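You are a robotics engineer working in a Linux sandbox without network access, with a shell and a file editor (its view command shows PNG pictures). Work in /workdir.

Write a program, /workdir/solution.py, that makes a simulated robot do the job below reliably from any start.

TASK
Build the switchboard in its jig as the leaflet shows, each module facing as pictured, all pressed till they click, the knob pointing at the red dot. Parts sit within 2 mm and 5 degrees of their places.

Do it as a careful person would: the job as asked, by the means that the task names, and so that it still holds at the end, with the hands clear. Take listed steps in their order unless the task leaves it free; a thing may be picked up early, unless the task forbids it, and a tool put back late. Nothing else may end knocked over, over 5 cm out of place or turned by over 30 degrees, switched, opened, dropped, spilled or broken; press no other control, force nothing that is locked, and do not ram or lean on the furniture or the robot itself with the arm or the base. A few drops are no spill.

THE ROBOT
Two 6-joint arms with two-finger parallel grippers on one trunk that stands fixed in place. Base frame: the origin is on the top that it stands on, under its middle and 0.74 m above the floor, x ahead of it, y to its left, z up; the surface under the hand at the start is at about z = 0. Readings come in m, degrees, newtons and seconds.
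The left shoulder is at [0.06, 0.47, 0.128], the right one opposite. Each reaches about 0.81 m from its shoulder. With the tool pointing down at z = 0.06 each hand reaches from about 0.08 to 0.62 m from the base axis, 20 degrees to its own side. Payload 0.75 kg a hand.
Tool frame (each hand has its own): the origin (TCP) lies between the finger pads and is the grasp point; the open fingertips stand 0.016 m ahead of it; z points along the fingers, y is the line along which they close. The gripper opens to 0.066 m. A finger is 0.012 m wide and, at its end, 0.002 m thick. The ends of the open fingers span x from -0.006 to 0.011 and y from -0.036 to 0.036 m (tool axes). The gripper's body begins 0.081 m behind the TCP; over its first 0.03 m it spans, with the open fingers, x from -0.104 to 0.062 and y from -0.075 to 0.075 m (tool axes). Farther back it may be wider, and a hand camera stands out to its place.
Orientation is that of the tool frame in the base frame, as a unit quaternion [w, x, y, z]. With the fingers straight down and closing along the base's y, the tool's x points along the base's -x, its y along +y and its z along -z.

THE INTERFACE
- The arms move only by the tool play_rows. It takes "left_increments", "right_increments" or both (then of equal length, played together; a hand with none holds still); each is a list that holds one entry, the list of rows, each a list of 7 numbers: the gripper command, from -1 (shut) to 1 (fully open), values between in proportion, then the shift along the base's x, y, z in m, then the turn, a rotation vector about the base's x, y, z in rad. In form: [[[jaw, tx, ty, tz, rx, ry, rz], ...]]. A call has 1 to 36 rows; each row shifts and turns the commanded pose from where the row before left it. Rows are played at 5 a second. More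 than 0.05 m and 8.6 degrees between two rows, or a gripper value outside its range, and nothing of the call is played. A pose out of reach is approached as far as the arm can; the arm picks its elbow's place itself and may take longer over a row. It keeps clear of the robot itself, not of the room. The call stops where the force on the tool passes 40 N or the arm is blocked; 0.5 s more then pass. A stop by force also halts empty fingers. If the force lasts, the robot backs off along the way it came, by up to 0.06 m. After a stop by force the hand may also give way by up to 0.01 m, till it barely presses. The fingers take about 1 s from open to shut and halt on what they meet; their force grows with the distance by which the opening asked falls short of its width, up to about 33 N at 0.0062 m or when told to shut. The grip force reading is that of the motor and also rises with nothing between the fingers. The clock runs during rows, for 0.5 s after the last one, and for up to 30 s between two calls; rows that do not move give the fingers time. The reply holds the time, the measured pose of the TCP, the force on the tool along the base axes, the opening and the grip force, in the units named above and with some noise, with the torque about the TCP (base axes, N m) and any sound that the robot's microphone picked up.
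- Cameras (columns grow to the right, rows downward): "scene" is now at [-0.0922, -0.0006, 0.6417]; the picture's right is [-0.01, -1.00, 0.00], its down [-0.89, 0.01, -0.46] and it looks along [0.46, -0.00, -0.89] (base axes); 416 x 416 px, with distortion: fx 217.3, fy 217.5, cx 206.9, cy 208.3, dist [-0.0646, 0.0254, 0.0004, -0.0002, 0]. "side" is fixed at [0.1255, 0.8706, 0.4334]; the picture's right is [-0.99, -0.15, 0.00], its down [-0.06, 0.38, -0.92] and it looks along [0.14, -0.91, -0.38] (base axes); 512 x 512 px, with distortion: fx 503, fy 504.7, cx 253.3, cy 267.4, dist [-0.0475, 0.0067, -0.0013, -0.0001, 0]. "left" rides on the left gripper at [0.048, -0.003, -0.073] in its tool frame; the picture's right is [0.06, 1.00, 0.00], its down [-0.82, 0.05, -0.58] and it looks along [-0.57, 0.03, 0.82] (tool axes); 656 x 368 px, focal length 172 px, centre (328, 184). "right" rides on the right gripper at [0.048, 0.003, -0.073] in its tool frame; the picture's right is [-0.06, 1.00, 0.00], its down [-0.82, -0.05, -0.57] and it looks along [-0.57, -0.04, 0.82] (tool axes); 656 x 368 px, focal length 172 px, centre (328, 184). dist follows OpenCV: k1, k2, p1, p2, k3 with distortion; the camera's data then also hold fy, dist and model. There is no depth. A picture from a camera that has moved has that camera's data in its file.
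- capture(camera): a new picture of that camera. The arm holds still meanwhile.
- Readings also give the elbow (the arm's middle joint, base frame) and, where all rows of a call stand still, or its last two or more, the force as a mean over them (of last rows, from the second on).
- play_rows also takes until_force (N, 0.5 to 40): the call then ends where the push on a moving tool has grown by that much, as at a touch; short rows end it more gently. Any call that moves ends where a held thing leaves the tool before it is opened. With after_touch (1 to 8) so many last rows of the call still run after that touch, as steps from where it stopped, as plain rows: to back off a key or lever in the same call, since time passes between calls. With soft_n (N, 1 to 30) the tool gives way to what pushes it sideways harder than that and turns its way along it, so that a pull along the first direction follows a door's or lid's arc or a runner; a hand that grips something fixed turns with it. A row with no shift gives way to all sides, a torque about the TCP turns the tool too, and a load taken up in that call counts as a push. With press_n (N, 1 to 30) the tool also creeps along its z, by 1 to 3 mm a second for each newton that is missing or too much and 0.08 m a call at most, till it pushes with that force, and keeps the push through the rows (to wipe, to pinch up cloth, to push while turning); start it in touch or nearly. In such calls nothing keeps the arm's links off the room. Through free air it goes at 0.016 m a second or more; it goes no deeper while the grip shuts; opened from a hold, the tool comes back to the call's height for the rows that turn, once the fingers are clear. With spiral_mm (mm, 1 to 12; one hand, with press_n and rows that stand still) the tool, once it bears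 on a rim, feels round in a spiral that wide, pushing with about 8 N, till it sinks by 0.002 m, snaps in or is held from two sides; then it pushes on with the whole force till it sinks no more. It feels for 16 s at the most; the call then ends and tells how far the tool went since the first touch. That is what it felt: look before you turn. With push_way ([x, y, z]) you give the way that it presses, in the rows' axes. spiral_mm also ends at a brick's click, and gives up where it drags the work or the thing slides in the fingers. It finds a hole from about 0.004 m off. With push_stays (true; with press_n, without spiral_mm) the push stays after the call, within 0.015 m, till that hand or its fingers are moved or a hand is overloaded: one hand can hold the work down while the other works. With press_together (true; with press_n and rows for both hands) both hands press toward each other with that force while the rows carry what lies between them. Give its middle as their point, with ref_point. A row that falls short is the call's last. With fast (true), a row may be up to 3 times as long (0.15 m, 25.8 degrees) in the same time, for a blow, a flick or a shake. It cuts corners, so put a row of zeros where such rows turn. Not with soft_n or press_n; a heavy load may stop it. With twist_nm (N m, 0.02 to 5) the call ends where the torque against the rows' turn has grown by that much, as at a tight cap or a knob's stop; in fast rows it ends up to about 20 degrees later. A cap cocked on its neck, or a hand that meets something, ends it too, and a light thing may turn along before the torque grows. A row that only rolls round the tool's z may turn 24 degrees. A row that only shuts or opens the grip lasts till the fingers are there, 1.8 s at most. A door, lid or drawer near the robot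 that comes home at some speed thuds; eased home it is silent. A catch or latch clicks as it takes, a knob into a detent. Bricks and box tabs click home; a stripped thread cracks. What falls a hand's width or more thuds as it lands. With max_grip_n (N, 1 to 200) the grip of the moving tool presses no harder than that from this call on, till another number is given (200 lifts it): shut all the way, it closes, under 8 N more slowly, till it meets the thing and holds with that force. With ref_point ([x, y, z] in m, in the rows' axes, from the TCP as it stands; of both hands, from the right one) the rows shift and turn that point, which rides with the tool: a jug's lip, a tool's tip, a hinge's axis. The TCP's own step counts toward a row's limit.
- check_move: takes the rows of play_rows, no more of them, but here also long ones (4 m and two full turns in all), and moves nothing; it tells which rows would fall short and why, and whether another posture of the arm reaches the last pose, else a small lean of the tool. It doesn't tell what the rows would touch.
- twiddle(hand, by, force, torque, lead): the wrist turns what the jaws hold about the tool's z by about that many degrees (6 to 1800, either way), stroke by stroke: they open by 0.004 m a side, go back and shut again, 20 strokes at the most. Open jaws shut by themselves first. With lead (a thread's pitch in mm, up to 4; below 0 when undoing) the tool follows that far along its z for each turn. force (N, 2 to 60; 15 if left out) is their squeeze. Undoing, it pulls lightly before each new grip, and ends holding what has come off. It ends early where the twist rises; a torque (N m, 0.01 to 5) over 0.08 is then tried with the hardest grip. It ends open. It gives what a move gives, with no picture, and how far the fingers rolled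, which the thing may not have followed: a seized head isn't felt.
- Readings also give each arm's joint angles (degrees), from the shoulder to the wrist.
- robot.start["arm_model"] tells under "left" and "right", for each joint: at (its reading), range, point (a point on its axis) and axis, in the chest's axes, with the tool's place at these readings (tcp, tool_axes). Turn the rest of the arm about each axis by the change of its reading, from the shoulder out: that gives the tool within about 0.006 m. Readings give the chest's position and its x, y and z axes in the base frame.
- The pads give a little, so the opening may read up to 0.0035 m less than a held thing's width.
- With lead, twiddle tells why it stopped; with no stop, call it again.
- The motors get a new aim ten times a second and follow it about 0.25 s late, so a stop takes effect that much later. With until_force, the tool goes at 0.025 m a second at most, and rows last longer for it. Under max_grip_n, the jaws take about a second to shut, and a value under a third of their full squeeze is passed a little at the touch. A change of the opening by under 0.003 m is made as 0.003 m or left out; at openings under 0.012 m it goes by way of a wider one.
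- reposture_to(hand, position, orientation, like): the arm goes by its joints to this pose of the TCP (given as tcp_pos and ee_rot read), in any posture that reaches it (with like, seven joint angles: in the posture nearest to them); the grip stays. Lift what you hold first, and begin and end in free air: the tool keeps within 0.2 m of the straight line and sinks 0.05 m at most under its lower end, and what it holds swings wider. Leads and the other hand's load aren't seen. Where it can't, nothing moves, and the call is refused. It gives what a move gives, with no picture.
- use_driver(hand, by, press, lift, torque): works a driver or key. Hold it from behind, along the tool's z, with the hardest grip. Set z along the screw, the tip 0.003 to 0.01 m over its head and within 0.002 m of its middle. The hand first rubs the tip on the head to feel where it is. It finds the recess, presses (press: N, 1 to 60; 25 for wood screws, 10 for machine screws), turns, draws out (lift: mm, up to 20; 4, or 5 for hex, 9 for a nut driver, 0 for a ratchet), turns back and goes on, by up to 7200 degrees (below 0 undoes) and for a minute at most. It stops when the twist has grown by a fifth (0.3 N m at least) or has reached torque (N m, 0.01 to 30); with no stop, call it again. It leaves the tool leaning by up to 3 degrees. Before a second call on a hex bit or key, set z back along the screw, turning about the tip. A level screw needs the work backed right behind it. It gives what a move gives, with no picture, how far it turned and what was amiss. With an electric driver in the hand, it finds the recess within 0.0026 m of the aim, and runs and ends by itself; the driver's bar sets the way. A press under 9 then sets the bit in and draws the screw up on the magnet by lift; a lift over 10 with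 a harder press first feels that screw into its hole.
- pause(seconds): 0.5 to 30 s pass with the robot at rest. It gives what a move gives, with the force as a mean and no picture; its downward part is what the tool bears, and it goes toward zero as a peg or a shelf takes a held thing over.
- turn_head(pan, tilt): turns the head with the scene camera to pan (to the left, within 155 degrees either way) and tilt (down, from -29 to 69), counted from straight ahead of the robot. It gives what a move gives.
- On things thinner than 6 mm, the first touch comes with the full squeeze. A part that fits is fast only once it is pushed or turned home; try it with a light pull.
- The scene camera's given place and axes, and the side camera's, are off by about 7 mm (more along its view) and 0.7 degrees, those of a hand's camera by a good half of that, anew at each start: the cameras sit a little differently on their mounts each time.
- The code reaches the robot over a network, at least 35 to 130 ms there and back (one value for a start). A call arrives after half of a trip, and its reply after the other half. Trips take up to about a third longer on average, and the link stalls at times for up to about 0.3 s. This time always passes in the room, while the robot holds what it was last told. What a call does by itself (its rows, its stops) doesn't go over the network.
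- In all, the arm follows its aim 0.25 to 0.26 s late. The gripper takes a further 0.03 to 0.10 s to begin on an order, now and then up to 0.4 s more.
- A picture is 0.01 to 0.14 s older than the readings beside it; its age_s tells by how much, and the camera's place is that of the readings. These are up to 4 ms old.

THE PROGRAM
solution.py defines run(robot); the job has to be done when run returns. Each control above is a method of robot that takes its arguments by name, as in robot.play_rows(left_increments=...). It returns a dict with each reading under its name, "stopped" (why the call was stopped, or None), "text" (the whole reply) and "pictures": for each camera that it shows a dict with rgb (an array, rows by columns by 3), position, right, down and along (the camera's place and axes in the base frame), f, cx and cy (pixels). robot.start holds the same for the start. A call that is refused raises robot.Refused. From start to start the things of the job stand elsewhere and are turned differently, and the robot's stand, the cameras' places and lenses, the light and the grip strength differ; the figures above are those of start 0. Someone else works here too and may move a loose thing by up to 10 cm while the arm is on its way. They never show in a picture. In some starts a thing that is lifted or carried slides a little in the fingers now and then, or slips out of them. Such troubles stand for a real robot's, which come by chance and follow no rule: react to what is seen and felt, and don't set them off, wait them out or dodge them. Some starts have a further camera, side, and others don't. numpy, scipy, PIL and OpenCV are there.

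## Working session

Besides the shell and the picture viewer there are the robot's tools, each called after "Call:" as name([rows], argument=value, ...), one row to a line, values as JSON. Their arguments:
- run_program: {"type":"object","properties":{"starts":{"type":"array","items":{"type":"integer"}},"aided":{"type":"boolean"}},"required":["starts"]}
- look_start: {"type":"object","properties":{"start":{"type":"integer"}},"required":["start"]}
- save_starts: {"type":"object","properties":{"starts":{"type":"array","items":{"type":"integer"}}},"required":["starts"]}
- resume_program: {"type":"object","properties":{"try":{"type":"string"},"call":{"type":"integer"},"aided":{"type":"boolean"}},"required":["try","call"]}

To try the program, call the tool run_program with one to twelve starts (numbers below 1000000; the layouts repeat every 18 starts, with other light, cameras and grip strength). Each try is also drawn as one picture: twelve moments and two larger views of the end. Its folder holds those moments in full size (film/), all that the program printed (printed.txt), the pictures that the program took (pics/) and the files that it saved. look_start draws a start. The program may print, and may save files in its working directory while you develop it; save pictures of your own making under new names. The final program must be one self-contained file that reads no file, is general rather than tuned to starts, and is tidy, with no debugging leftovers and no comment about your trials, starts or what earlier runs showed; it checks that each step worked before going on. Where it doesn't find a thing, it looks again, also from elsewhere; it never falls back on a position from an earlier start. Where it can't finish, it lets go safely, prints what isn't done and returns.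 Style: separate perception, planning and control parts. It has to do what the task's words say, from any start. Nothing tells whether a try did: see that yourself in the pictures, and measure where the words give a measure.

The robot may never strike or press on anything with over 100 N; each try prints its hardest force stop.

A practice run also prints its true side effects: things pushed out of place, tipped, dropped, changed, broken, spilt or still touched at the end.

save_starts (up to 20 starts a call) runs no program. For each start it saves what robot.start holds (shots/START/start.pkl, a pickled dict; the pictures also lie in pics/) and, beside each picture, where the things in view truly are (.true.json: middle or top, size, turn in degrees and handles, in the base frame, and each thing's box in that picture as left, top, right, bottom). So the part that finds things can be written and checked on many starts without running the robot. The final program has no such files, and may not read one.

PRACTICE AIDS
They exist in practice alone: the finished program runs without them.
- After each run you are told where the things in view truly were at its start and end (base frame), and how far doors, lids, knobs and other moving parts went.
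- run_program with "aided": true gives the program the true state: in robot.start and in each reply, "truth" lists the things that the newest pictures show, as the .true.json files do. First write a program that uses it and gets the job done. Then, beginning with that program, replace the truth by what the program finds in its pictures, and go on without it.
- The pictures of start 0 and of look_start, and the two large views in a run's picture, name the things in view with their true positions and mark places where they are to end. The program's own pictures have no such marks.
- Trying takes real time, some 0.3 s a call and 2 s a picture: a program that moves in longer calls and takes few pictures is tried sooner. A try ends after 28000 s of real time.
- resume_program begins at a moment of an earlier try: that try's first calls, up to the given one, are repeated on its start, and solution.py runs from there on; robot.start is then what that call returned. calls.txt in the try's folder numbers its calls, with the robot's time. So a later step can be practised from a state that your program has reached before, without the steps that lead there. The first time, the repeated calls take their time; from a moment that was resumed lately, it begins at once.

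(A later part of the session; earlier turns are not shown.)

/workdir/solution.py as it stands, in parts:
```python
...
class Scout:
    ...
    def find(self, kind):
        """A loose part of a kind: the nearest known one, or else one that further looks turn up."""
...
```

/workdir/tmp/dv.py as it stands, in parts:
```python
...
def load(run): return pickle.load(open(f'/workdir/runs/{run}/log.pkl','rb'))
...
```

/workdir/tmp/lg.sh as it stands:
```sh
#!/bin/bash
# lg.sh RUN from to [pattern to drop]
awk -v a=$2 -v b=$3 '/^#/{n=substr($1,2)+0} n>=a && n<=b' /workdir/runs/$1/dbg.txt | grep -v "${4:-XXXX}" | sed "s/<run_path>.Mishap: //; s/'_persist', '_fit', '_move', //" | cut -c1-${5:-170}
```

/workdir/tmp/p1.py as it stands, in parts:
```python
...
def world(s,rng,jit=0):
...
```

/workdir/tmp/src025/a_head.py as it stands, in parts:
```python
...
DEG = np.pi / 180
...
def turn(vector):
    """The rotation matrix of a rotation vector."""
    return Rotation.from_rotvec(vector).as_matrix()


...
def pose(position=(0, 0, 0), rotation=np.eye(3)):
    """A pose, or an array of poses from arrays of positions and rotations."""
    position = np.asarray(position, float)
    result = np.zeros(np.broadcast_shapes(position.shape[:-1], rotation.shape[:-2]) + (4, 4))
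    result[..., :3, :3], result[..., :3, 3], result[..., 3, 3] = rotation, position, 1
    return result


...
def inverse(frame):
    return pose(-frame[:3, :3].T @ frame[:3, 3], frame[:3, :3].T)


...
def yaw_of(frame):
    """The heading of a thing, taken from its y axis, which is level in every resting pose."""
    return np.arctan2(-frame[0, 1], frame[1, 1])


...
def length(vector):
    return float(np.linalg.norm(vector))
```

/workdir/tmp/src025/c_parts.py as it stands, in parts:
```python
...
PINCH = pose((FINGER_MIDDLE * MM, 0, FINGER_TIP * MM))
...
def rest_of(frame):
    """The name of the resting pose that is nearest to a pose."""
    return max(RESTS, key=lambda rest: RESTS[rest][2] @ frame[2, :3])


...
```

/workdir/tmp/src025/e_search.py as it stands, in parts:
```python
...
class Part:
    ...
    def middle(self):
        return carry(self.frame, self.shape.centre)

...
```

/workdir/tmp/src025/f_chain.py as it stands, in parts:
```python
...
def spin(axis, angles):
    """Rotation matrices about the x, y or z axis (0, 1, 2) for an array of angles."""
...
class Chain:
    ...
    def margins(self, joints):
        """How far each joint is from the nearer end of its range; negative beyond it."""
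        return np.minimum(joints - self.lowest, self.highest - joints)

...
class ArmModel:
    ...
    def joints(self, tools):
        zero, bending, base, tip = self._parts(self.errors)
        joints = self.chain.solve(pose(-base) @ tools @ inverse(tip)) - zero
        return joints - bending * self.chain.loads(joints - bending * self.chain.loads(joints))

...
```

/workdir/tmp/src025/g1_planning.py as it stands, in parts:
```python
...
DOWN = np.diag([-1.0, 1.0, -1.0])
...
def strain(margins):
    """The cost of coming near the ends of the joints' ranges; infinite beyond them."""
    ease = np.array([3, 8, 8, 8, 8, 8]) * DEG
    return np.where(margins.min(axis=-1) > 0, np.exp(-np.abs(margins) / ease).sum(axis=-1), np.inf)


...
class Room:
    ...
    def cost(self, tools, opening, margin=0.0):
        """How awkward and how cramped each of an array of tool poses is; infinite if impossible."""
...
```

```bash
cd /workdir && cat > tmp/q1.py <<'EOF'
import json,glob,pickle,numpy as np
for s in range(18):
    T={}
    for f in sorted(glob.glob(f'shots/{s}/pics/*.true.json')):
        for i,t in enumerate(json.load(open(f))['things']): T[(t['name'],tuple(t['centre']))]=t
    o=[]
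    for (n,c),t in sorted(T.items()):
        k={'module grid':'G','pilot light':'P','rocker switch':'R','fan regulator':'Rg','outlet module':'O','face plate':'F','regulator knob':'K'}.get(n)
        if k: o.append(f"{k}({c[0]*100:.0f},{c[1]*100:.0f}{'L' if t['tilt']>40 else ''})")
        elif 'jig' in n: o.insert(0,f"J({c[0]*100:.0f},{c[1]*100:.0f})")
    print(s,' '.join(o))
st=pickle.load(open('shots/7/start.pkl','rb')); m=st['arm_model']['right']
for k,v in m.items(): print(k,v)
print([k for k in st])
EOF
python3 tmp/q1.py; grep -rn "76.6\|joint 1" tmp/*.py | head
```

```text
0 F(48,30) Rg(13,-19) G(23,24) O(19,-29) P(22,-10L) K(40,-28) R(31,-20L) R(37,-37L) R(47,-18L)
1 F(44,16) Rg(27,-40) G(20,24) O(33,-26) P(44,-2L) K(41,-18) R(18,-7L) R(18,-32L) R(34,-17L)
2 F(42,39) Rg(36,-27) G(7,17) O(21,-14) P(27,-39L) K(36,7) R(8,-11L) R(19,-29L) R(29,-23L)
3 F(55,26) Rg(39,-53) G(20,30) O(44,-31) P(12,-30L) K(43,-19) R(21,-22L) R(22,-42L) R(37,-26L)
4 F(41,34) Rg(21,1) G(14,24) O(37,-27) P(14,-21L) K(45,-16) R(29,-17L) R(34,-44L) R(42,-3L)
5 F(40,22) Rg(35,-29) G(10,24) O(39,-13) P(21,8L) K(32,-9) R(17,-5L) R(23,-10L) R(24,-38L)
6 F(46,34) Rg(40,-6) G(23,40) O(34,-28) P(3,-12L) K(39,-17) R(13,-8L) R(19,-18L) R(29,-16L)
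7 F(47,24) Rg(21,-36) G(17,20) O(31,-34) P(38,-43L) K(38,-19) R(1,-33L) R(17,-6L) R(20,-18L)
8 F(37,30) Rg(42,-36) G(9,16) O(18,-37) P(13,-8L) K(42,-28) R(5,-14L) R(27,-36L) R(34,-21L)
9 F(38,41) Rg(35,-29) G(16,19) O(45,-29) P(48,-11L) K(41,-17) R(16,-30L) R(22,-16L) R(34,-18L)
10 F(47,42) Rg(48,-33) G(15,8) O(40,-24) P(28,-34L) K(49,-26) R(13,-34L) R(22,-20L) R(32,-17L)
11 F(35,39) Rg(35,-48) G(14,19) O(38,-28) P(15,-0L) K(41,1) R(18,-26L) R(28,-19L) R(29,-33L)
12 F(35,32) Rg(34,-38) G(11,27) O(38,-23) P(18,-20L) K(44,-1) R(14,-13L) R(23,-42) R(42,-14L)
13 F(50,20) Rg(29,-53) G(15,26) O(34,-32) P(46,-23L) K(47,-38) R(23,-26L) R(32,-44L) R(46,-10L)
14 F(13,-27) Rg(-1,16) G(39,-21) O(13,22) P(22,35L) K(5,29) R(18,15L) R(26,23L) R(29,13L)
15 F(25,33) Rg(47,-48) G(14,10) O(35,-37) P(49,-36L) K(44,-19) R(18,-8L) R(20,-42L) R(23,-22L)
16 F(26,31) Rg(26,-29) G(10,17) O(37,-17) P(11,-15L) K(37,-2) R(6,-30) R(14,-8L) R(21,-16L)
17 F(40,40) Rg(41,-36) G(15,30) O(39,-25) P(24,-22L) K(33,-14) R(21,-38L) R(23,-4L) R(26,-14L)
at [50.42, 8.55, 0.0, 79.99, 0.02, 92.11, 50.28]
range [[-175.0, 175.0], [-104.0, 70.0], [0.0, 0.0], [2.0, 178.0], [-175.0, 175.0], [-105.0, 126.0], [-175.0, 175.0]]
point [[0.06, -0.47, -0.048], [0.06, -0.47, 0.0], [0.06, -0.47, 0.0], [0.1259, -0.3902, 0.2879], [0.2533, -0.2361, 0.293], [0.317, -0.1591, 0.2955], [0.3162, -0.16, 0.1908]]
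axis [[0.0, 0.0, 1.0], [-0.7707, 0.6372, 0.0], [0.0, 0.0, 0.0], [-0.7707, 0.6372, 0.0], [0.637, 0.7705, 0.0256], [-0.7707, 0.6372, 0.0003], [-0.0075, -0.0085, -0.9999]]
slides [False, False, False, False, False, False, False]
tcp [0.3156, -0.1608, 0.0958]
tool_axes [[-1.0, -0.0016, 0.0067], [-0.0017, 1.0, -0.0085], [-0.0067, -0.0085, -0.9999]]
['stopped', 'text', 'clock', 'left_tcp_pos', 'left_ee_rot', 'left_force', 'left_wrist_torque', 'left_grip_width', 'left_gripper_force', 'left_joint angles', 'left_elbow', 'right_tcp_pos', 'right_ee_rot', 'right_force', 'right_wrist_torque', 'right_grip_width', 'right_gripper_force', 'right_joint angles', 'right_elbow', 'chest position', 'chest axes', 'head pan, tilt', 'pictures', 'arm_model']
```

```bash
cd /workdir && ls runs | head -30 | tr '\n' ' '; grep -l "check_move\|reposture" runs/*/calls.txt | head; grep -rl "check_move\|reposture" tmp/*.py tmp/keep d3 d5 2>/dev/null | head
```

```text
002_start0 003_start0 004_start0 005_start0 005_start4 005_start9 006_start0 006_start7 007_start14 008_start0 008_start3 009_start0 010_start0 011_start0 012_start0 012_start1 013_start0 014_start0 015_start2 016_start14 017_start14 018_start1 018_start3 019_start1 019_start3 020_start1 020_start3 021_start1 021_start3 022_start1 runs/013_start0/calls.txt
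runs/014_start0/calls.txt
runs/015_start2/calls.txt
runs/016_start14/calls.txt
```

```bash
cd /workdir && for r in 013_start0 014_start0 015_start2 016_start14; do echo "== $r"; grep -c "" runs/$r/calls.txt; grep -c reposture runs/$r/calls.txt; head -c 3500 runs/$r/printed.txt | cut -c1-420; done
```

```text
== 013_start0
23
0
{'stopped': None, 'right hand would fall short': 'row 33 (row 33: joint 5 at its end (1 is at the shoulder); short by 0.006 m and 2.0 degrees; no clear posture reaches the last pose from here; it does with the tool turned by [9.0, -4.0, -11.0] degrees about the base axes)', 'pictures': {}}
== 014_start0
28
0
== 015_start2
258
0
== 016_start14
44
0
```

```bash
cd /workdir && for r in 014_start0 015_start2 016_start14; do echo "== $r"; ls runs/$r | tr '\n' ' '; done; python3 - <<'EOF'
import pickle,glob,collections
for r in ('014_start0','015_start2','016_start14'):
    try: L=pickle.load(open(f'/workdir/runs/{r}/log.pkl','rb'))
    except Exception as e: print(r,e); continue
    n=0
    for e in L:
        if e[0]=='check_move' and n<14:
            n+=1; print(r,str({k:v for k,v in e[2].items() if k not in('pictures','text','stopped')})[:330] if isinstance(e[2],dict) else e[2])
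EOF
```

```text
== 014_start0
calls.txt film film.png pics printed.txt probe.pkl solution.py == 015_start2
calls.txt film film.png pics printed.txt probe.pkl solution.py == 016_start14
calls.txt film film.png pics printed.txt probe.pkl solution.py 014_start0 [Errno 2] No such file or directory: '/workdir/runs/014_start0/log.pkl'
015_start2 [Errno 2] No such file or directory: '/workdir/runs/015_start2/log.pkl'
016_start14 [Errno 2] No such file or directory: '/workdir/runs/016_start14/log.pkl'
```

```bash
cd /workdir && tail -32 runs/016_start14/solution.py; python3 - <<'EOF'
import pickle,glob,collections
for r in ('014_start0','015_start2','016_start14'):
    L=pickle.load(open(f'/workdir/runs/{r}/probe.pkl','rb'))
    print(r,type(L),len(L))
    import re
    seen=collections.Counter()
    for e in (L if isinstance(L,list) else L.items()):
        t=str(e); k=re.sub(r'[-\d.]+','#',t[t.find('row '):])[:150]
        seen[k]+=1
        if seen[k]==1: print('   ',t[:400].replace('\n',' '))
EOF
```

```text
            if arm.part and not arm.has_hold:
                arm.part.frame = arm.tool @ inverse(arm.grasp.tool)
                self.bench.forget(arm.part)
                arm.part, arm.grasp = None, None
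            if not arm.parked and arm.tool[2, 3] < 0.11:
                arm.go(self.bench.room(arm).raised(arm.tool, min(0.12 - arm.tool[2, 3], 0.07)), stride=10 * MM)


def run(robot):
    job = Job(robot)
    try:
        job.build()
    except (Unfinished, Mishap) as reason:
        print("Not done:", ", ".join(step[0] for step in STEPS[len(job.bench.fitted):]), f"({reason})")
    job.stand_back()


import pickle, re
def run(robot):
    job = Job(robot); bench = job.bench; out = []
    for arm in bench.arms: job.driver.park(arm)
    for arm in bench.arms[:1]:
        ch = arm.chain
        for x, y in ((0.075, 0.027), (0.1, 0.036), (0.13, 0.047), (0.16, 0.058), (0.19, 0.07), (0.07, 0.17), (0.1, 0.17), (0.02, 0.2), (-0.03, 0.2), (-0.08, 0.22), (0.16, 0), (0.17, 0), (0.18, 0), (0.15, 0.08)):
            for yaw in (0, 90, -90):
                goal = pose((x, y, 0.06), spin(2, yaw * DEG) @ DOWN)
                fr = np.array([ch.forward(arm.joints), pose((0.3, 0.2, 0.15), DOWN), goal])
                rows = [[1, *s] for s in difference(fr[1:], fr[:-1]).tolist()]
                try: r = robot.check_move(**{arm.side + '_increments': [rows]})['text']
                except robot.Refused as e: r = 'REFUSED ' + str(e)
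                out.append((x, y, yaw, round(np.degrees(ch.solve(goal)[0]), 1), r))
    pickle.dump(out, open('probe.pkl', 'wb'))
014_start0 <class 'list'> 28
    (('right', -75, 90, 75, 'in', 50, 2), "right hand would fall short: row 20, 21, 22, 23, 24, 25, 26, 27, 28, 29, 30, 31, 32, 33, 34, 35, 36 (row 20: the arm would meet the robot's body; short by 0.005 m and 1.0 degrees; no clear posture reaches the last pose from here)")
    (('right', -75, 90, 75, 'out', -40, -4), "right hand would fall short: row 13, 14, 15, 16, 17, 18, 19, 20, 21, 22, 23, 24, 25, 26, 27, 28, 29, 30, 31, 32, 33, 34, 35, 36 (row 13: the arm would meet the robot's body; short by 0.019 m and 3.0 degrees; no clear posture reaches the last pose from here)")
    (('right', -100, 120, 70, 'in', 50, 2), "right hand would fall short: row 21, 22, 23, 24, 25, 26, 27, 28, 29, 30, 31, 32, 33, 34, 35, 36 (row 21: the arm would meet the robot's body; short by 0.008 m and 2.0 degrees; no clear posture reaches the last pose from here)")
015_start2 <class 'list'> 320
    ('left', array([ 0.10878497, -2.31891798,  2.38034994,  0.03646157,  1.23181847,         1.47501422]), np.float64(0.004628006016354411), array([[-9.02832931e-04, -1.72955234e+00,  1.64360024e+00,          4.97003068e-03,  1.64827250e+00,  4.30641659e-02],        [ 6.85492575e-03, -1.73163356e+00,  1.66596804e+00,          6.87121592e-03,  1.61102182e+00,  1.33903829e-01],        [ 1.84800740e-02, 
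    ('left', array([-0.79438855, -1.2466593 ,  2.29829149,  1.78036834,  0.60915409,        -0.1036911 ]), np.float64(0.00687165814651277), None, 'no route')
    ('left', array([-1.06343702, -1.37823931,  2.50712295,  1.32277815,  1.00383691,         1.88906297]), np.float64(0.005134179303139558), array([[-0.02492548, -1.73192094,  1.64488423,  0.01605662,  1.66591644,          0.01881625],        [-0.06505832, -1.73871648,  1.6697506 ,  0.04004487,  1.6639247 ,          0.06109343],        [-0.1250491 , -1.74887449,  1.70692099,  0.07590264,  1.66094745, 
    ('left', array([ 0.10570571, -2.98588978,  2.44268028, -0.58174401,  1.88374403,        -2.04389967]), np.float64(0.0038009856702030526), array([[-4.78548573e-03, -1.72187519e+00,  1.58468545e+00,          4.04614706e-03,  1.70800010e+00, -2.23074820e-03],        [-1.84185670e-02, -1.72327255e+00,  1.53803239e+00,          8.59705841e-03,  1.75312210e+00,  2.38558090e-02],        [-9.10063710e-02,
    ('left', array([-0.55546193, -1.31498121,  2.21981628, -0.36638275,  1.60237972,         2.55971046]), np.float64(0.01967652021436377), array([[-1.28300465e-02, -1.71688921e+00,  1.63245382e+00,         -1.19276756e-03,  1.66707852e+00,  2.93858079e-02],        [-2.89530716e-02, -1.69359722e+00,  1.63255074e+00,         -1.16372921e-02,  1.66740434e+00,  9.30910858e-02],        [-5.31908276e-02, -
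    ('left', array([-0.64167789, -2.82983815,  2.570256  ,  0.7438883 ,  1.26077518,         0.08148283]), np.float64(0.0014642460136717744), array([[-4.78548573e-03, -1.72177673e+00,  1.58397733e+00,          4.04655712e-03,  1.70860975e+00, -2.22823889e-03],        [ 3.71176391e-02, -1.73669797e+00,  1.55317233e+00,         -3.06968030e-02,  1.74425946e+00,  5.10133825e-02],        [ 1.24201450e-01,
    ('left', array([-0.76261893, -2.80265432,  2.49792425, -0.16387923,  1.1582963 ,         0.72667229]), np.float64(0.015532272816650976), array([[-4.78548573e-03, -1.72181217e+00,  1.58423227e+00,          4.04640949e-03,  1.70839026e+00, -2.22914230e-03],        [-2.14621747e-02, -1.70751422e+00,  1.48238400e+00,         -1.49323403e-02,  1.80509954e+00, -1.43856913e-01],        [-3.86528351e-02, 
    ('left', array([-0.34320664, -2.09916352,  2.60028029,  0.11649234,  0.82459348,         0.91653543]), np.float64(0.009432383751889498), array([[-0.01457794, -1.72239782,  1.64909327,  0.00755765,  1.63625153,          0.02768131],        [-0.03403623, -1.71025108,  1.68225313,  0.01459015,  1.57531919,          0.08745466],        [-0.06304137, -1.69214478,  1.73168225,  0.02507302,  1.48449154, 
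    ('left', array([-0.36330353, -3.04172357,  2.24817108,  0.3173563 ,  2.06756853,         2.56494703]), np.float64(0.006079444884158488), array([[-4.78548573e-03, -1.72181891e+00,  1.58428074e+00,          4.04638142e-03,  1.70834853e+00, -2.22931407e-03],        [ 8.54404851e-03, -1.72414629e+00,  1.53822150e+00,         -6.23020922e-04,  1.75618906e+00, -2.91020615e-02],        [ 3.65101774e-02, 
    ('left', array([-0.48871794, -2.41626765,  2.62188566,  0.96087312,  1.65687935,         1.01469707]), np.float64(0.0023962117681878142), array([[-0.00613864, -1.73317532,  1.6499695 ,  0.03024354,  1.6569167 ,          0.03181606],        [-0.00880085, -1.74235254,  1.68452532,  0.08183913,  1.637244  ,          0.09913305],        [-0.01273349, -1.75590923,  1.73557152,  0.15805663,  1.60818329,
    ('left', array([ 1.0489823 , -1.25958637,  2.28641408,  0.49373669,  1.44039977,        -0.01811997]), np.float64(0.00524418368548282), array([[ 2.59659938e-02, -1.72147187e+00,  1.64949399e+00,          1.83105279e-02,  1.66792840e+00,  1.22574634e-03],        [ 8.81303018e-02, -1.70724281e+00,  1.68403857e+00,          4.72019248e-02,  1.66997507e+00,  8.55491426e-03],        [ 1.82439777e-01, -
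    ('left', array([ 0.33955051, -2.72728101,  2.43190486,  0.2142027 ,  1.29379725,         0.39056841]), np.float64(0.009955638204463615), array([[ 0.01240551, -1.77837437,  1.6723205 ,  0.01451197,  1.64828799,          0.01721911],        [ 0.04752464, -1.88023986,  1.75386217,  0.03594884,  1.61023327,          0.0572983 ],        [ 0.10137572, -2.03643862,  1.87889675,  0.06881978,  1.55188084, 
    ('right', array([ 1.06664982, -2.9928447 ,  2.46121793,  0.44037272,  1.56046092,         1.73352519]), np.float64(0.0016591439752969492), array([[ 2.39384212e-03, -1.72244280e+00,  1.58607024e+00,         -4.05335027e-03,  1.70518538e+00,  5.84544025e-03],        [ 1.64414834e-02, -1.73325920e+00,  1.55048305e+00,          6.15862189e-03,  1.77062844e+00,  3.89471650e-02],        [ 4.67421325e-02
    ('right', array([ 1.17194892, -2.7478356 ,  2.40413211, -0.16352145,  1.21550914,         2.0479562 ]), np.float64(0.01128141271212222), array([[ 0.04306035, -1.74622302,  1.65166677, -0.00906863,  1.63705628,          0.08018563],        [ 0.12427623, -1.78072209,  1.68925723, -0.01913826,  1.58141442,          0.22832036],        [ 0.2455426 , -1.8322339 ,  1.74538493, -0.0341736 ,  1.49833355, 
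    ('right', array([ 1.29972033, -2.98775814,  2.45275813, -0.64906916,  2.04507395,        -1.26250634]), np.float64(0.010438698456169508), array([[ 2.39384212e-03, -1.72236617e+00,  1.58551931e+00,         -4.05366589e-03,  1.70565968e+00,  5.84348506e-03],        [-1.43913235e-02, -1.72135706e+00,  1.53734017e+00,          1.50670802e-03,  1.75187510e+00,  2.79016970e-02],        [-4.99636584e-02,
    ('right', array([-0.45064343, -2.81846018,  2.52955962, -0.85129295,  1.96501916,         1.46164539]), np.float64(0.0062775918315534016), array([[ 2.39384212e-03, -1.72223524e+00,  1.58457801e+00,         -4.05420516e-03,  1.70647005e+00,  5.84014447e-03],        [ 3.05706562e-02, -1.71930396e+00,  1.53588565e+00,          3.39974130e-03,  1.74727287e+00, -3.30394902e-03],        [ 8.95720066e-02
016_start14 <class 'list'> 42
    (0.075, 0.027, 0, np.float64(-88.1), "left hand would fall short: row 2 (row 2: the arm would meet the robot's body; short by 0.108 m and 0.0 degrees; no clear posture reaches the last pose from here; it does with the tool turned by [0.0, 30.0, 0.0] degrees about the base axes)")
    (0.16, 0.058, 90, np.float64(-76.4), 'every row is in reach')
    (0.02, 0.2, 0, np.float64(-98.5), "left hand would fall short: row 2 (row 2: the arm would meet the robot's body; short by 0.118 m and 0.0 degrees; no clear posture reaches the last pose from here)")
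```

```bash
cd /workdir && cat tmp/c1.py | head -30; tmp/lg.sh 025_start24 0 200 "held \|step \|jaw\|sight board\|  jig\|refit" 200 | head -50; tmp/lg.sh 025_start20 0 100 "held \|step \|jaw\|sight board\|  jig" 200 | tail -42
```

```text
import sys; sys.path.insert(0,'/workdir/tmp')
from dv import *
import json
def truths(s):
    T={}
    for f in sorted(glob.glob(f'/workdir/shots/{s}/pics/*.true.json')):
        for t in json.load(open(f))['things']: T[(t['name'],tuple(t['centre']))]=t
    return list(T.values())
def guesses(t):
    x,y,z=t['centre']; yaw=t['yaw']*DEG
    if t['tilt']>40: return [lying(x,y,yaw+k*np.pi,sd) for sd in (1,-1) for k in (0,)]
    return [flat_pose(x,y,0,yaw)]
if __name__=='__main__':
    ims=[]
    for s in range(18):
        st=pickle.load(open(f'shots/{s}/start.pkl','rb'))
        ims.append(st['pictures']['scene']['rgb'][70:400:,20:396,::-1])
    sheet([cv2.resize(i,None,fx=.68,fy=.68,interpolation=cv2.INTER_AREA) for i in ims],6)
#4 8s specks [('ro', 0.04, -0.13, 0.46), ('ro', 0.14, -0.09, 0.51), ('ro', 0.19, -0.18, 0.58), ('ro', 0.3, -0.17, 0.55), ('ro', 0.37, -0.28, 0.97), ('ro', 0.43, -0.06, 0.95), ('kn', -0.03, 0.07, 0.11)
#4 8s jig (0.297,0.028,0.000) upright y-89 [('grid', '(0.231,0.412,0.000) upright y49'), ('plate', '(0.466,0.357,0.000) upright y175')]
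#6 13s mount 1.0 [ 3.7  0.1 -1.8  0.2  0.  -0.3]
#19 41s mount 1.0 [ 1.6  1.1 -5.1  0.1  0.  -0.1]
#31 60s examine rocker [ 0.425 -0.06 ] 0.95
#31 60s    recognise [ 0.414 -0.056] -> regulator 1.37 (0.413,-0.054,-0.002) upright y-170
#33 63s examine knob [ 0.402 -0.161] 0.71
#33 63s    recognise [ 0.403 -0.166] -> knob 1.33 (0.401,-0.164,0.000) upright y111
#35 66s examine rocker [ 0.365 -0.282] 0.97
#35 66s    recognise [ 0.354 -0.266] -> outlet 1.38 (0.355,-0.268,-0.001) upright y-164
#37 68s examine rocker [ 0.296 -0.168] 0.55
#37 68s    recognise [ 0.294 -0.152] -> rocker 1.31 (0.316,-0.146,0.009) right side y22
#39 72s examine rocker [ 0.191 -0.177] 0.58
#39 72s    recognise [ 0.192 -0.167] -> rocker 1.32 (0.215,-0.171,0.009) right side y-9
#41 74s examine rocker [ 0.137 -0.09 ] 0.51
#41 74s    recognise [ 0.141 -0.083] -> rocker 1.35 (0.133,-0.058,0.009) right side y111
#41 74s PICK left grid (0.231,0.412,0.000) upright y49 lean 0 w26
#44 81s PICK left grid (0.234,0.408,-0.001) upright y-131 lean 0 w26
#52 90s SEAT left grid
#65 108s   pushed [-0.5  0.  -0.6  0.1 -0.2  0. ] [-1.2  1.   6.3] clicks 0 pops 0
#65 108s   let go (0.297,0.029,0.030) upright y-89 [-1.2  1.   6.3]
#68 110s    laid in board [-0.1 -0.4 29.7 -0.   0.4  0.1]
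#68 110s SECURED grid
#71 115s specks [('ro', 0.04, -0.13, 0.46), ('kn', -0.03, 0.07, 0.1), ('kn', 0.11, -0.1, 0.18), ('kn', 0.22, -0.02, 0.12), ('kn', 0.22, 0.03, 0.13), ('kn', 0.25, -0.12, 0.15), ('kn', 0.61, -0.27, 0.12
#73 117s specks [('ro', 0.04, -0.12, 0.43), ('kn', 0.11, -0.1, 0.14), ('kn', 0.22, 0.11, 0.13), ('kn', 0.22, -0.03, 0.21), ('kn', 0.22, 0.04, 0.23), ('kn', 0.25, -0.11, 0.15), ('kn', 0.59, -0.26, 0.14
#75 120s specks [('ro', 0.04, -0.13, 0.44), ('ro', 0.37, -0.31, 0.14), ('kn', 0.11, -0.09, 0.22), ('kn', 0.22, -0.07, 0.15), ('kn', 0.22, -0.02, 0.18), ('kn', 0.22, 0.04, 0.14), ('kn', 0.24, -0.11, 0.
#77 123s examine rocker [ 0.374 -0.309] 0.14
#79 124s examine rocker [ 0.355 -0.268] 2.0
#79 124s    recognise [ 0.362 -0.273] -> outlet 1.38 (0.355,-0.268,-0.001) upright y-164
#81 127s examine rocker [ 0.301 -0.152] 2.0
#81 127s    recognise [ 0.293 -0.151] -> rocker 1.31 (0.316,-0.145,0.009) right side y22
#83 130s examine rocker [ 0.198 -0.168] 2.0
#83 130s    recognise [ 0.193 -0.167] -> rocker 1.33 (0.215,-0.171,0.010) right side y-9
#85 133s examine rocker [ 0.139 -0.074] 2.0
#85 133s    recognise [ 0.143 -0.082] -> rocker 1.35 (0.133,-0.058,0.010) right side y112
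#87 136s examine rocker [ 0.413 -0.054] 2.0
#87 136s    recognise [ 0.414 -0.056] -> regulator 1.37 (0.413,-0.055,-0.002) upright y-170
#89 140s examine rocker [ 0.338 -0.204] 0.18
#91 142s examine pilot [0.29 0.03] 0.15
#93 145s examine pilot [0.44 0.03] 0.15
#95 148s examine pilot [ 0.29 -0.12] 0.15
#98 154s examine pilot [0.29 0.18] 0.15
#101 162s examine pilot [ 0.44 -0.12] 0.15
#104 170s examine pilot [0.44 0.18] 0.15
#107 178s examine pilot [ 0.14 -0.12] 0.15
#110 185s examine pilot [0.14 0.18] 0.15
#112 191s examine pilot [0.59 0.03] 0.15
#115 201s examine pilot [ 0.29 -0.27] 0.15
#118 206s examine pilot [0.29 0.33] 0.15
#120 209s examine pilot [0.59 0.18] 0.15
#41 73s PICK left grid (0.068,0.184,0.000) upright y153 lean 35 w16
#44 83s    refit grid -> grid 0.93 [ 6.7 -5.5 -0.4 -0.2  0.  -0.4]
#46 85s    refit grid -> grid 0.79 [   0.1    0.1    0.3   -0.1   -0.4 -179.8]
#47 87s PICK left grid (0.075,0.179,-0.000) upright y-27 lean 20 w16
#49 93s    refit grid -> grid 0.98 [  0.    0.   -0.2   0.7   0.4 179.9]
#49 93s PICK left grid (0.075,0.179,-0.000) upright y153 lean 35 w16
#51 100s    refit grid -> grid 0.95 [-0.2  0.1  0.2 -0.1 -0.  -0. ]
#53 102s    refit grid -> grid 0.79 [ -0.1   0.2   0.1   0.2   0.4 180. ]
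#54 103s PICK left grid (0.075,0.179,-0.000) upright y-27 lean 20 w16
#56 110s    refit grid -> grid 0.98 [   0.6    0.    -0.6   -0.5   -0.1 -180. ]
#56 110s PICK left grid (0.075,0.179,-0.001) upright y153 lean 35 w16
#58 116s    refit grid -> grid 0.95 [-0.5 -0.2  0.5 -0.3 -0.   0.1]
#60 118s    refit grid -> grid 0.81 [ -0.1   0.1   0.1   0.2   0.3 179.9]
#61 119s PICK left grid (0.074,0.179,-0.000) upright y-27 lean 20 w16
#63 126s    refit grid -> grid 0.98 [  0.5  -0.2  -0.3   0.7   0.3 179.9]
#63 126s PICK left grid (0.075,0.179,-0.000) upright y153 lean 35 w16
#65 132s    refit grid -> grid 0.94 [-0.4  0.1  0.4 -0.2  0.1  0.2]
#67 134s    refit grid -> grid 0.78 [ -0.1  -0.    0.1   0.1   0.3 180. ]
#68 136s PICK left grid (0.075,0.179,0.000) upright y-27 lean 20 w16
#70 142s    refit grid -> grid 0.97 [  0.6   0.1  -0.7   0.6   0.5 179.9]
#70 142s PICK left grid (0.075,0.179,-0.001) upright y153 lean 35 w16
#72 149s    refit grid -> grid 0.95 [-0.7 -0.1  0.3 -0.2  0.1 -0. ]
#74 150s    refit grid -> grid 0.79 [   0.1    0.     0.3   -0.2   -0.4 -179.9]
#75 152s PICK left grid (0.075,0.179,0.000) upright y-27 lean 20 w16
#77 158s    refit grid -> grid 0.98 [  0.5   0.   -0.4   0.8   0.6 179.9]
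#77 158s PICK left grid (0.075,0.179,-0.000) upright y153 lean 35 w16
#79 165s    refit grid -> grid 0.94 [-0.6  0.2  0.4 -0.1  0.1  0. ]
#81 167s    refit grid -> grid 0.80 [   0.2   -0.6   -0.1   -0.    -0.4 -180. ]
#82 168s PICK left grid (0.075,0.179,-0.000) upright y-27 lean 20 w16
#84 175s    refit grid -> grid 0.97 [  0.1   0.4  -0.2   0.6   0.4 180. ]
#84 175s !!! MISHAP the grid is not getting to its seat ['_persist', '_fit']
#85 176s PICK left grid (0.075,0.179,-0.000) upright y153 lean 35 w16
#87 183s    refit grid -> grid 0.94 [-0.3 -0.   0.3 -0.2  0.1  0. ]
#89 185s    refit grid -> grid 0.81 [ -0.2  -0.1   0.2   0.3   0.4 179.9]
#90 186s PICK left grid (0.074,0.179,0.000) upright y-27 lean 20 w16
#92 192s    refit grid -> grid 0.98 [   0.7    0.    -0.5   -0.7   -0.5 -179.9]
#92 192s PICK left grid (0.075,0.179,-0.000) upright y153 lean 35 w16
#94 199s    refit grid -> grid 0.94 [-0.3  0.   0.4 -0.2  0.   0.1]
#96 201s    refit grid -> grid 0.80 [  -0.2   -0.2    0.    -0.2   -0.5 -180. ]
#97 202s PICK left grid (0.075,0.179,0.000) upright y-27 lean 20 w16
#99 209s    refit grid -> grid 0.97 [  0.4   0.3  -0.5   0.6   0.4 179.9]
#99 209s PICK left grid (0.075,0.179,-0.000) upright y153 lean 35 w16
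```

```bash
cd /workdir && tmp/lg.sh 025_start34 30 216 "held \|step \|jaw\|sight board\|  jig\|refit" 170 | head -60; tmp/lg.sh 025_start23 30 600 "held \|step \|jaw\|sight board\|  jig\|refit\|specks\|examine\|None" 170 | head -90
```

```text
#31 62s examine rocker [ 0.137 -0.087] 0.53
#31 62s    recognise [ 0.135 -0.083] -> rocker 1.23 (0.160,-0.079,0.009) right side y16
#33 65s examine rocker [ 0.107 -0.165] 0.46
#33 65s    recognise [ 0.111 -0.155] -> pilot 1.30 (0.131,-0.154,0.009) left side y-168
#35 68s examine rocker [ 0.221 -0.165] 0.58
#35 68s    recognise [ 0.219 -0.161] -> rocker 1.35 (0.202,-0.178,0.010) right side y-133
#35 68s    recognise [ 0.27  -0.134] -> None
#37 71s examine rocker [ 0.26  -0.309] 0.97
#37 71s    recognise [ 0.258 -0.299] -> regulator 1.38 (0.255,-0.299,-0.000) upright y90
#39 74s examine rocker [ 0.38  -0.177] 0.97
#39 74s    recognise [ 0.369 -0.17 ] -> outlet 1.38 (0.371,-0.174,-0.000) upright y-122
#41 77s examine knob [ 0.363 -0.035] 0.66
#41 77s    recognise [ 0.373 -0.031] -> knob 1.32 (0.372,-0.032,0.002) upright y-162
#41 77s PICK left grid (0.101,0.161,0.000) upright y104 lean 15 w26
#44 87s PICK left grid (0.104,0.163,-0.002) upright y-76 lean 15 w26
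#52 100s SEAT left grid
#62 115s   pushed [-0.3  0.1 -0.8  0.1  0.1 -0. ] [ 1.3 -3.1  7.7] clicks 0 pops 0
#62 115s   let go (0.239,0.015,0.030) upright y-90 [ 1.3 -3.1  7.7]
#65 118s    laid in board [-0.4 -0.2 30.4  0.   0.1  0. ]
#65 118s SECURED grid
#65 118s PICK right pilot (0.131,-0.154,0.009) left side y-168 lean 21 w32
#74 134s PUT right pilot (0.132,-0.196,0.010) left side y-60
#82 148s   let go (0.131,-0.195,0.009) left side y-60 [ 0.2 -1.4 11.2]
#84 150s PICK right pilot (0.131,-0.195,0.009) left side y-60 lean 47 w45
#92 162s PUT right pilot (0.350,0.030,0.000) upright y120
#100 176s   let go (0.350,0.030,-0.001) upright y120 [-1.5 -1.5  3.5]
#102 179s PICK left pilot (0.350,0.030,-0.001) upright y120 lean 0 w45
#111 195s SEAT left pilot
#123 211s   pushed [-0.1 -0.9  0.1 -0.3 -0.  -0. ] [ 0.1 -0.9 18.2] clicks 1 pops 0
#123 211s   let go (0.241,0.094,0.021) upright y90 [ 0.1 -0.9 18.2]
#125 213s SECURED pilot
#128 222s examine rocker [ 0.143 -0.084] 2.0
#128 222s    recognise [ 0.135 -0.089] -> rocker 1.28 (0.159,-0.079,0.009) right side y17
#128 222s !!! MISHAP the rocker cannot be taken as it lies ['_persist', '_fit', '_move']
#131 228s examine rocker [ 0.143 -0.084] 2.0
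#131 228s    recognise [ 0.135 -0.086] -> rocker 1.26 (0.159,-0.079,0.009) right side y16
#131 228s !!! MISHAP the rocker cannot be taken as it lies ['_persist', '_fit', '_move']
#134 233s examine rocker [ 0.143 -0.084] 2.0
#134 233s    recognise [ 0.138 -0.089] -> rocker 1.30 (0.159,-0.079,0.009) right side y17
#134 233s !!! MISHAP the rocker cannot be taken as it lies ['_persist', '_fit', '_move']
#137 238s examine rocker [ 0.143 -0.084] 2.0
#137 238s    recognise [ 0.138 -0.089] -> rocker 1.31 (0.159,-0.079,0.009) right side y17
#137 238s !!! MISHAP the rocker cannot be taken as it lies ['_persist', '_fit', '_move']
#140 242s examine rocker [ 0.143 -0.084] 2.0
#140 242s    recognise [ 0.138 -0.089] -> rocker 1.30 (0.159,-0.079,0.009) right side y17
#140 242s !!! MISHAP the rocker cannot be taken as it lies ['_persist', '_fit', '_move']
#143 248s examine rocker [ 0.143 -0.084] 2.0
#143 248s    recognise [ 0.138 -0.089] -> rocker 1.28 (0.159,-0.079,0.009) right side y17
#143 248s !!! MISHAP the rocker cannot be taken as it lies ['_persist', '_fit', '_move']
#146 253s examine rocker [ 0.143 -0.084] 2.0
#146 253s    recognise [ 0.138 -0.089] -> rocker 1.27 (0.159,-0.079,0.009) right side y17
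#146 253s !!! MISHAP the rocker cannot be taken as it lies ['_persist', '_fit', '_move']
#149 258s examine rocker [ 0.143 -0.084] 2.0
#149 258s    recognise [ 0.138 -0.089] -> rocker 1.28 (0.159,-0.079,0.009) right side y17
#149 258s !!! MISHAP the rocker cannot be taken as it lies ['_persist', '_fit', '_move']
#151 263s END cpu 34s
#31 63s    recognise [ 0.309 -0.101] -> knob 1.30 (0.312,-0.101,0.002) upright y-90
#33 65s    recognise [ 0.387 -0.149] -> outlet 1.38 (0.385,-0.139,0.001) upright y-83
#35 68s    recognise [ 0.348 -0.302] -> regulator 1.36 (0.348,-0.302,0.002) upright y-108
#37 71s    recognise [ 0.225 -0.386] -> rocker 1.23 (0.251,-0.384,0.010) right side y10
#39 75s    recognise [ 0.241 -0.118] -> rocker 1.33 (0.213,-0.119,0.011) right side y-166
#41 78s    recognise [ 0.165 -0.059] -> rocker 1.30 (0.156,-0.079,0.010) right side y-122
#41 78s PICK left grid (0.096,0.222,0.000) upright y12 lean 0 w13
#44 86s PICK left grid (0.095,0.224,-0.001) upright y-167 lean 0 w26
#52 95s SEAT left grid
#53 98s !!! MISHAP the left arm was stopped ['seat', 'travel', '_drive', 'follow_joints', '_send']
#56 100s    recognise [0.167 0.201] -> grid 1.35 (0.133,0.220,-0.001) upright y-139
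#56 100s PICK left grid (0.133,0.220,-0.001) upright y-139 lean 0 w26
#64 114s SEAT left grid
#74 129s   pushed [-0.6 -1.1 -0.7 -0.2  0.   0.1] [ 2.5 -5.3  8.4] clicks 0 pops 0
#74 129s   let go (0.283,0.059,0.029) upright y-90 [ 2.5 -5.3  8.4]
#77 132s    laid in board [ 0.1 -0.7 29.8 -0.1  0.2 -0. ]
#77 132s SECURED grid
#84 147s    recognise [0.213 0.07 ] -> pilot 1.21 (0.189,0.066,0.009) left side y8
#84 147s PICK left pilot (0.189,0.066,0.009) left side y8 lean 2 w45
#92 159s PUT left pilot (0.252,0.226,0.010) left side y60
#100 172s   let go (0.253,0.225,0.008) left side y60 [-1.   0.7 14. ]
#102 175s PICK left pilot (0.253,0.225,0.008) left side y60 lean 47 w45
#110 186s PUT left pilot (0.260,0.240,0.000) upright y-120
#117 199s   let go (0.261,0.238,0.002) upright y-120 [-0.9  0.7  7. ]
#119 201s PICK left pilot (0.261,0.238,0.002) upright y-120 lean 0 w45
#127 215s SEAT left pilot
#139 231s   pushed [ 0.5 -0.7  0.3 -0.2 -0.   0. ] [ 0.6  0.2 15.4] clicks 1 pops 0
#139 231s   let go (0.285,0.139,0.022) upright y-90 [ 0.6  0.2 15.4]
#141 234s SECURED pilot
#141 234s PICK left rocker (0.156,-0.079,0.010) right side y-122 lean 26 w45
#149 247s PUT left rocker (0.260,0.240,0.000) upright y60
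#150 252s !!! MISHAP the left arm was stopped ['put_down', 'travel', '_drive', 'follow_joints', '_send']
#150 252s PICK right rocker (0.213,-0.119,0.011) right side y-166 lean 21 w32
#159 268s PUT right rocker (0.131,-0.135,0.010) right side y-120
#167 280s   let go (0.131,-0.133,0.009) right side y-120 [ 1.1 -2.3  7.6]
#169 283s PICK left rocker (0.131,-0.133,0.009) right side y-120 lean 47 w45
#178 299s PUT left rocker (0.290,0.240,0.000) upright y60
#185 314s   let go (0.290,0.237,0.001) upright y60 [1.2 1.3 6.3]
#187 317s PICK left rocker (0.290,0.238,0.001) upright y60 lean 0 w45
#195 326s SEAT left rocker
#209 348s   pushed [ 0.6  0.4  0.1 -0.1 -0.1 -0.4] [ 1.6  0.3 15.8] clicks 2 pops 0
#209 348s   let go (0.285,0.117,0.021) upright y-90 [ 1.6  0.3 15.8]
#211 351s SECURED rocker
#211 351s PICK right rocker (0.251,-0.384,0.010) right side y10 lean 20 w32
#220 368s PUT right rocker (0.131,-0.135,0.010) right side y-120
#226 380s   let go (0.130,-0.133,0.014) right side y-120 [ 0.2 -1.5  6.3]
#228 383s PICK left rocker (0.130,-0.133,0.014) right side y-120 lean 47 w45
#237 399s PUT left rocker (0.410,0.060,0.000) upright y90
#244 414s   let go (0.409,0.059,0.001) upright y91 [-1.2  0.8  3.9]
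#246 416s PICK left rocker (0.409,0.059,0.001) upright y90 lean 0 w45
#254 426s SEAT left rocker
#275 461s   pushed [-0.1  0.2  0.6 -0.4 -0.3 -0.2] [ 2.7 -1.1 12.9] clicks 3 pops 0
#275 461s   let go (0.284,0.093,0.022) upright y-90 [ 2.7 -1.1 12.9]
#277 463s SECURED rocker
#288 479s    recognise [ 0.389 -0.141] -> outlet 1.37 (0.385,-0.138,0.001) upright y-83
#290 482s    recognise [ 0.355 -0.307] -> regulator 1.35 (0.348,-0.302,0.001) upright y-108
#297 496s    recognise [0.105 0.061] -> outlet 1.23 (0.089,0.051,0.031) face down y16
#360 644s !!! MISHAP the left arm fell short ['find', '_inspect_next', 'travel', '_drive', 'follow_joints', '_send']
#378 674s    recognise [ 0.392 -0.14 ] -> outlet 1.37 (0.385,-0.138,0.001) upright y-83
#380 677s    recognise [ 0.355 -0.307] -> regulator 1.36 (0.348,-0.302,0.001) upright y-108
#387 692s    recognise [0.105 0.064] -> outlet 1.11 (0.109,0.059,0.022) left side y-164
#447 834s !!! MISHAP the right arm fell short ['find', '_inspect_next', 'travel', '_drive', 'follow_joints', '_send']
#457 848s    recognise [0.095 0.067] -> pilot 1.25 (0.103,0.054,0.030) face down y16
#460 856s    recognise [ 0.389 -0.14 ] -> outlet 1.37 (0.385,-0.138,0.001) upright y-83
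#462 860s    recognise [ 0.355 -0.31 ] -> regulator 1.37 (0.348,-0.302,0.001) upright y-108
#553 1063s END cpu 66s
```

```bash
cd /workdir && cat > tmp/q2.py <<'EOF'
# feasibility of tool orientations round hard parts
from p1 import *
def table(B,part,opening=0.058):
    for arm in B.arms:
        room=B.room(arm,part); out=[]
        mid=part.middle
        for lean in (0,15,25,35,45,55,62,70):
            row=[]
            for az in range(0,360,15):
                R=turn(turn(Z*az*DEG)@Y*lean*DEG)@spin(2,np.arange(0,360,10)*DEG)@DOWN   # wrist lies towards az
                tools=pose(mid,R)@inverse(PINCH)
                j=arm.model.joints(tools); reach=np.isfinite(strain(arm.chain.margins(j)))
                level=np.abs(tools[:,2,1])<0.26
                c=room.cost(tools,opening)+room.cost(tools@pose(-0.03*Z),opening)
                row.append('#' if (np.isfinite(c)&level).any() else '+' if np.isfinite(c).any() else 'c' if reach.any() else '.')
            out.append(f'{lean:2d} '+''.join(row))
        yield arm.side,out
for s,near in ((7,(.01,-.33)),(6,(.03,-.12)),(8,(.05,-.14)),(8,(.13,-.08)),(14,(-.01,.16)),(14,(.05,.29)),(16,(.06,-.3)),(16,(.14,-.08)),(2,(.08,-.11))):
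    B=world(s,np.random.default_rng(0)); part=min(B.loose,key=lambda p:length(p.middle[:2]-near))
    print(s,part.kind,part.middle.round(3),rest_of(part.frame),round(yaw_of(part.frame)/DEG))
    T=dict(table(B,part))
    for a,b in zip(T['left'],T['right']): print('   ',a,'  ',b)
EOF
cd tmp && sed -i "s#pickle.load(open(f'shots#pickle.load(open(f'/workdir/shots#" p1.py && python3 q2.py
```

```text
7 rocker [ 0.01 -0.33  0.01] left side -99
     0 ........................     0 ........................
    15 ........................    15 ........................
    25 ........................    25 ##....................c#
    35 ........................    35 +++...................c+
    45 ........................    45 +++...................cc
    55 ........................    55 c+++..................cc
    62 ........................    62 cccc..................cc
    70 ........................    70 cccc..................cc
6 pilot [ 0.04 -0.13  0.01] right side -174
     0 ........................     0 ........................
    15 ........................    15 ........................
    25 ........................    25 ........................
    35 ........................    35 ##...................###
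    45 ........................    45 ###.................####
    55 .cc.....................    55 #cc..................###
    62 .cc.....................    62 ccc..................ccc
    70 .ccc....................    70 ccc..................ccc
8 rocker [ 0.04 -0.13  0.01] left side -25
     0 ........................     0 ........................
    15 ........................    15 ........................
    25 ........................    25 ........................
    35 ........................    35 #.....................##
    45 ........................    45 ##...................###
    55 ........................    55 ccc..................##c
    62 .cc.....................    62 ccc..................ccc
    70 .cc.....................    70 ccc..................ccc
8 pilot [ 0.11 -0.07  0.01] right side -176
     0 ........................     0 ........................
    15 ........................    15 #.....................##
    25 ###.....................    25 ###.................####
    35 ####+...................    35 ####...............#####
    45 cccc+...................    45 cccc...............#cccc
    55 ccccc...................    55 cccc................cccc
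    62 .cccc...................    62 ccc.................cccc
    70 .cccc...................    70 cc..................cccc
14 regulator [-0.01  0.17  0.02] upright -142
     0 ........................     0 ........................
    15 ........................    15 ........................
    25 ........................    25 ........................
    35 ........................    35 ........................
    45 ###.....................    45 ........................
    55 ####...................#    55 ........................
    62 #cc#...................#    62 ........................
    70 cccc..................cc    70 ........................
14 knob [ 0.04  0.31  0.01] upright -57
     0 ........................     0 ........................
    15 ###.....................    15 ........................
    25 ####c.................##    25 ........................
    35 +##c.................##+    35 ........................
    45 +++..................+++    45 ........................
    55 cccc.................ccc    55 ........................
    62 cccc.................ccc    62 ........................
    70 cccc................cccc    70 ........................
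16 rocker [ 0.07 -0.3   0.02] upright 104
     0 ........................     0 ........................
    15 ........................    15 ####...............#####
    25 ........................    25 ####...............+####
    35 ........................    35 #####...............c###
    45 ........................    45 #####................+##
    55 ........................    55 #####................c+#
    62 ........................    62 #####................cc#
    70 ........................    70 ccccc...............cccc
16 rocker [ 0.16 -0.08  0.01] left side 17
     0 ........................     0 ........................
    15 ####...................c    15 #####.............######
    25 ######..................    25 #####.............######
    35 c#####..................    35 #####..............#####
    45 .cccc+..................    45 ccccc..............cc+cc
    55 .ccccc..................    55 ccc.................cccc
    62 .cccc...................    62 ccc.................cccc
    70 .cccc...................    70 cc..................cccc
2 rocker [ 0.08 -0.11  0.01] left side 6
     0 ........................     0 ........................
    15 ........................    15 ........................
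    25 ........................    25 ##...................###
    35 ........................    35 ###.................####
    45 .###....................    45 ####................###+
    55 .#+#....................    55 c#+c................##cc
    62 .cccc...................    62 cccc................cccc
    70 .ccc....................    70 ccc..................ccc
```

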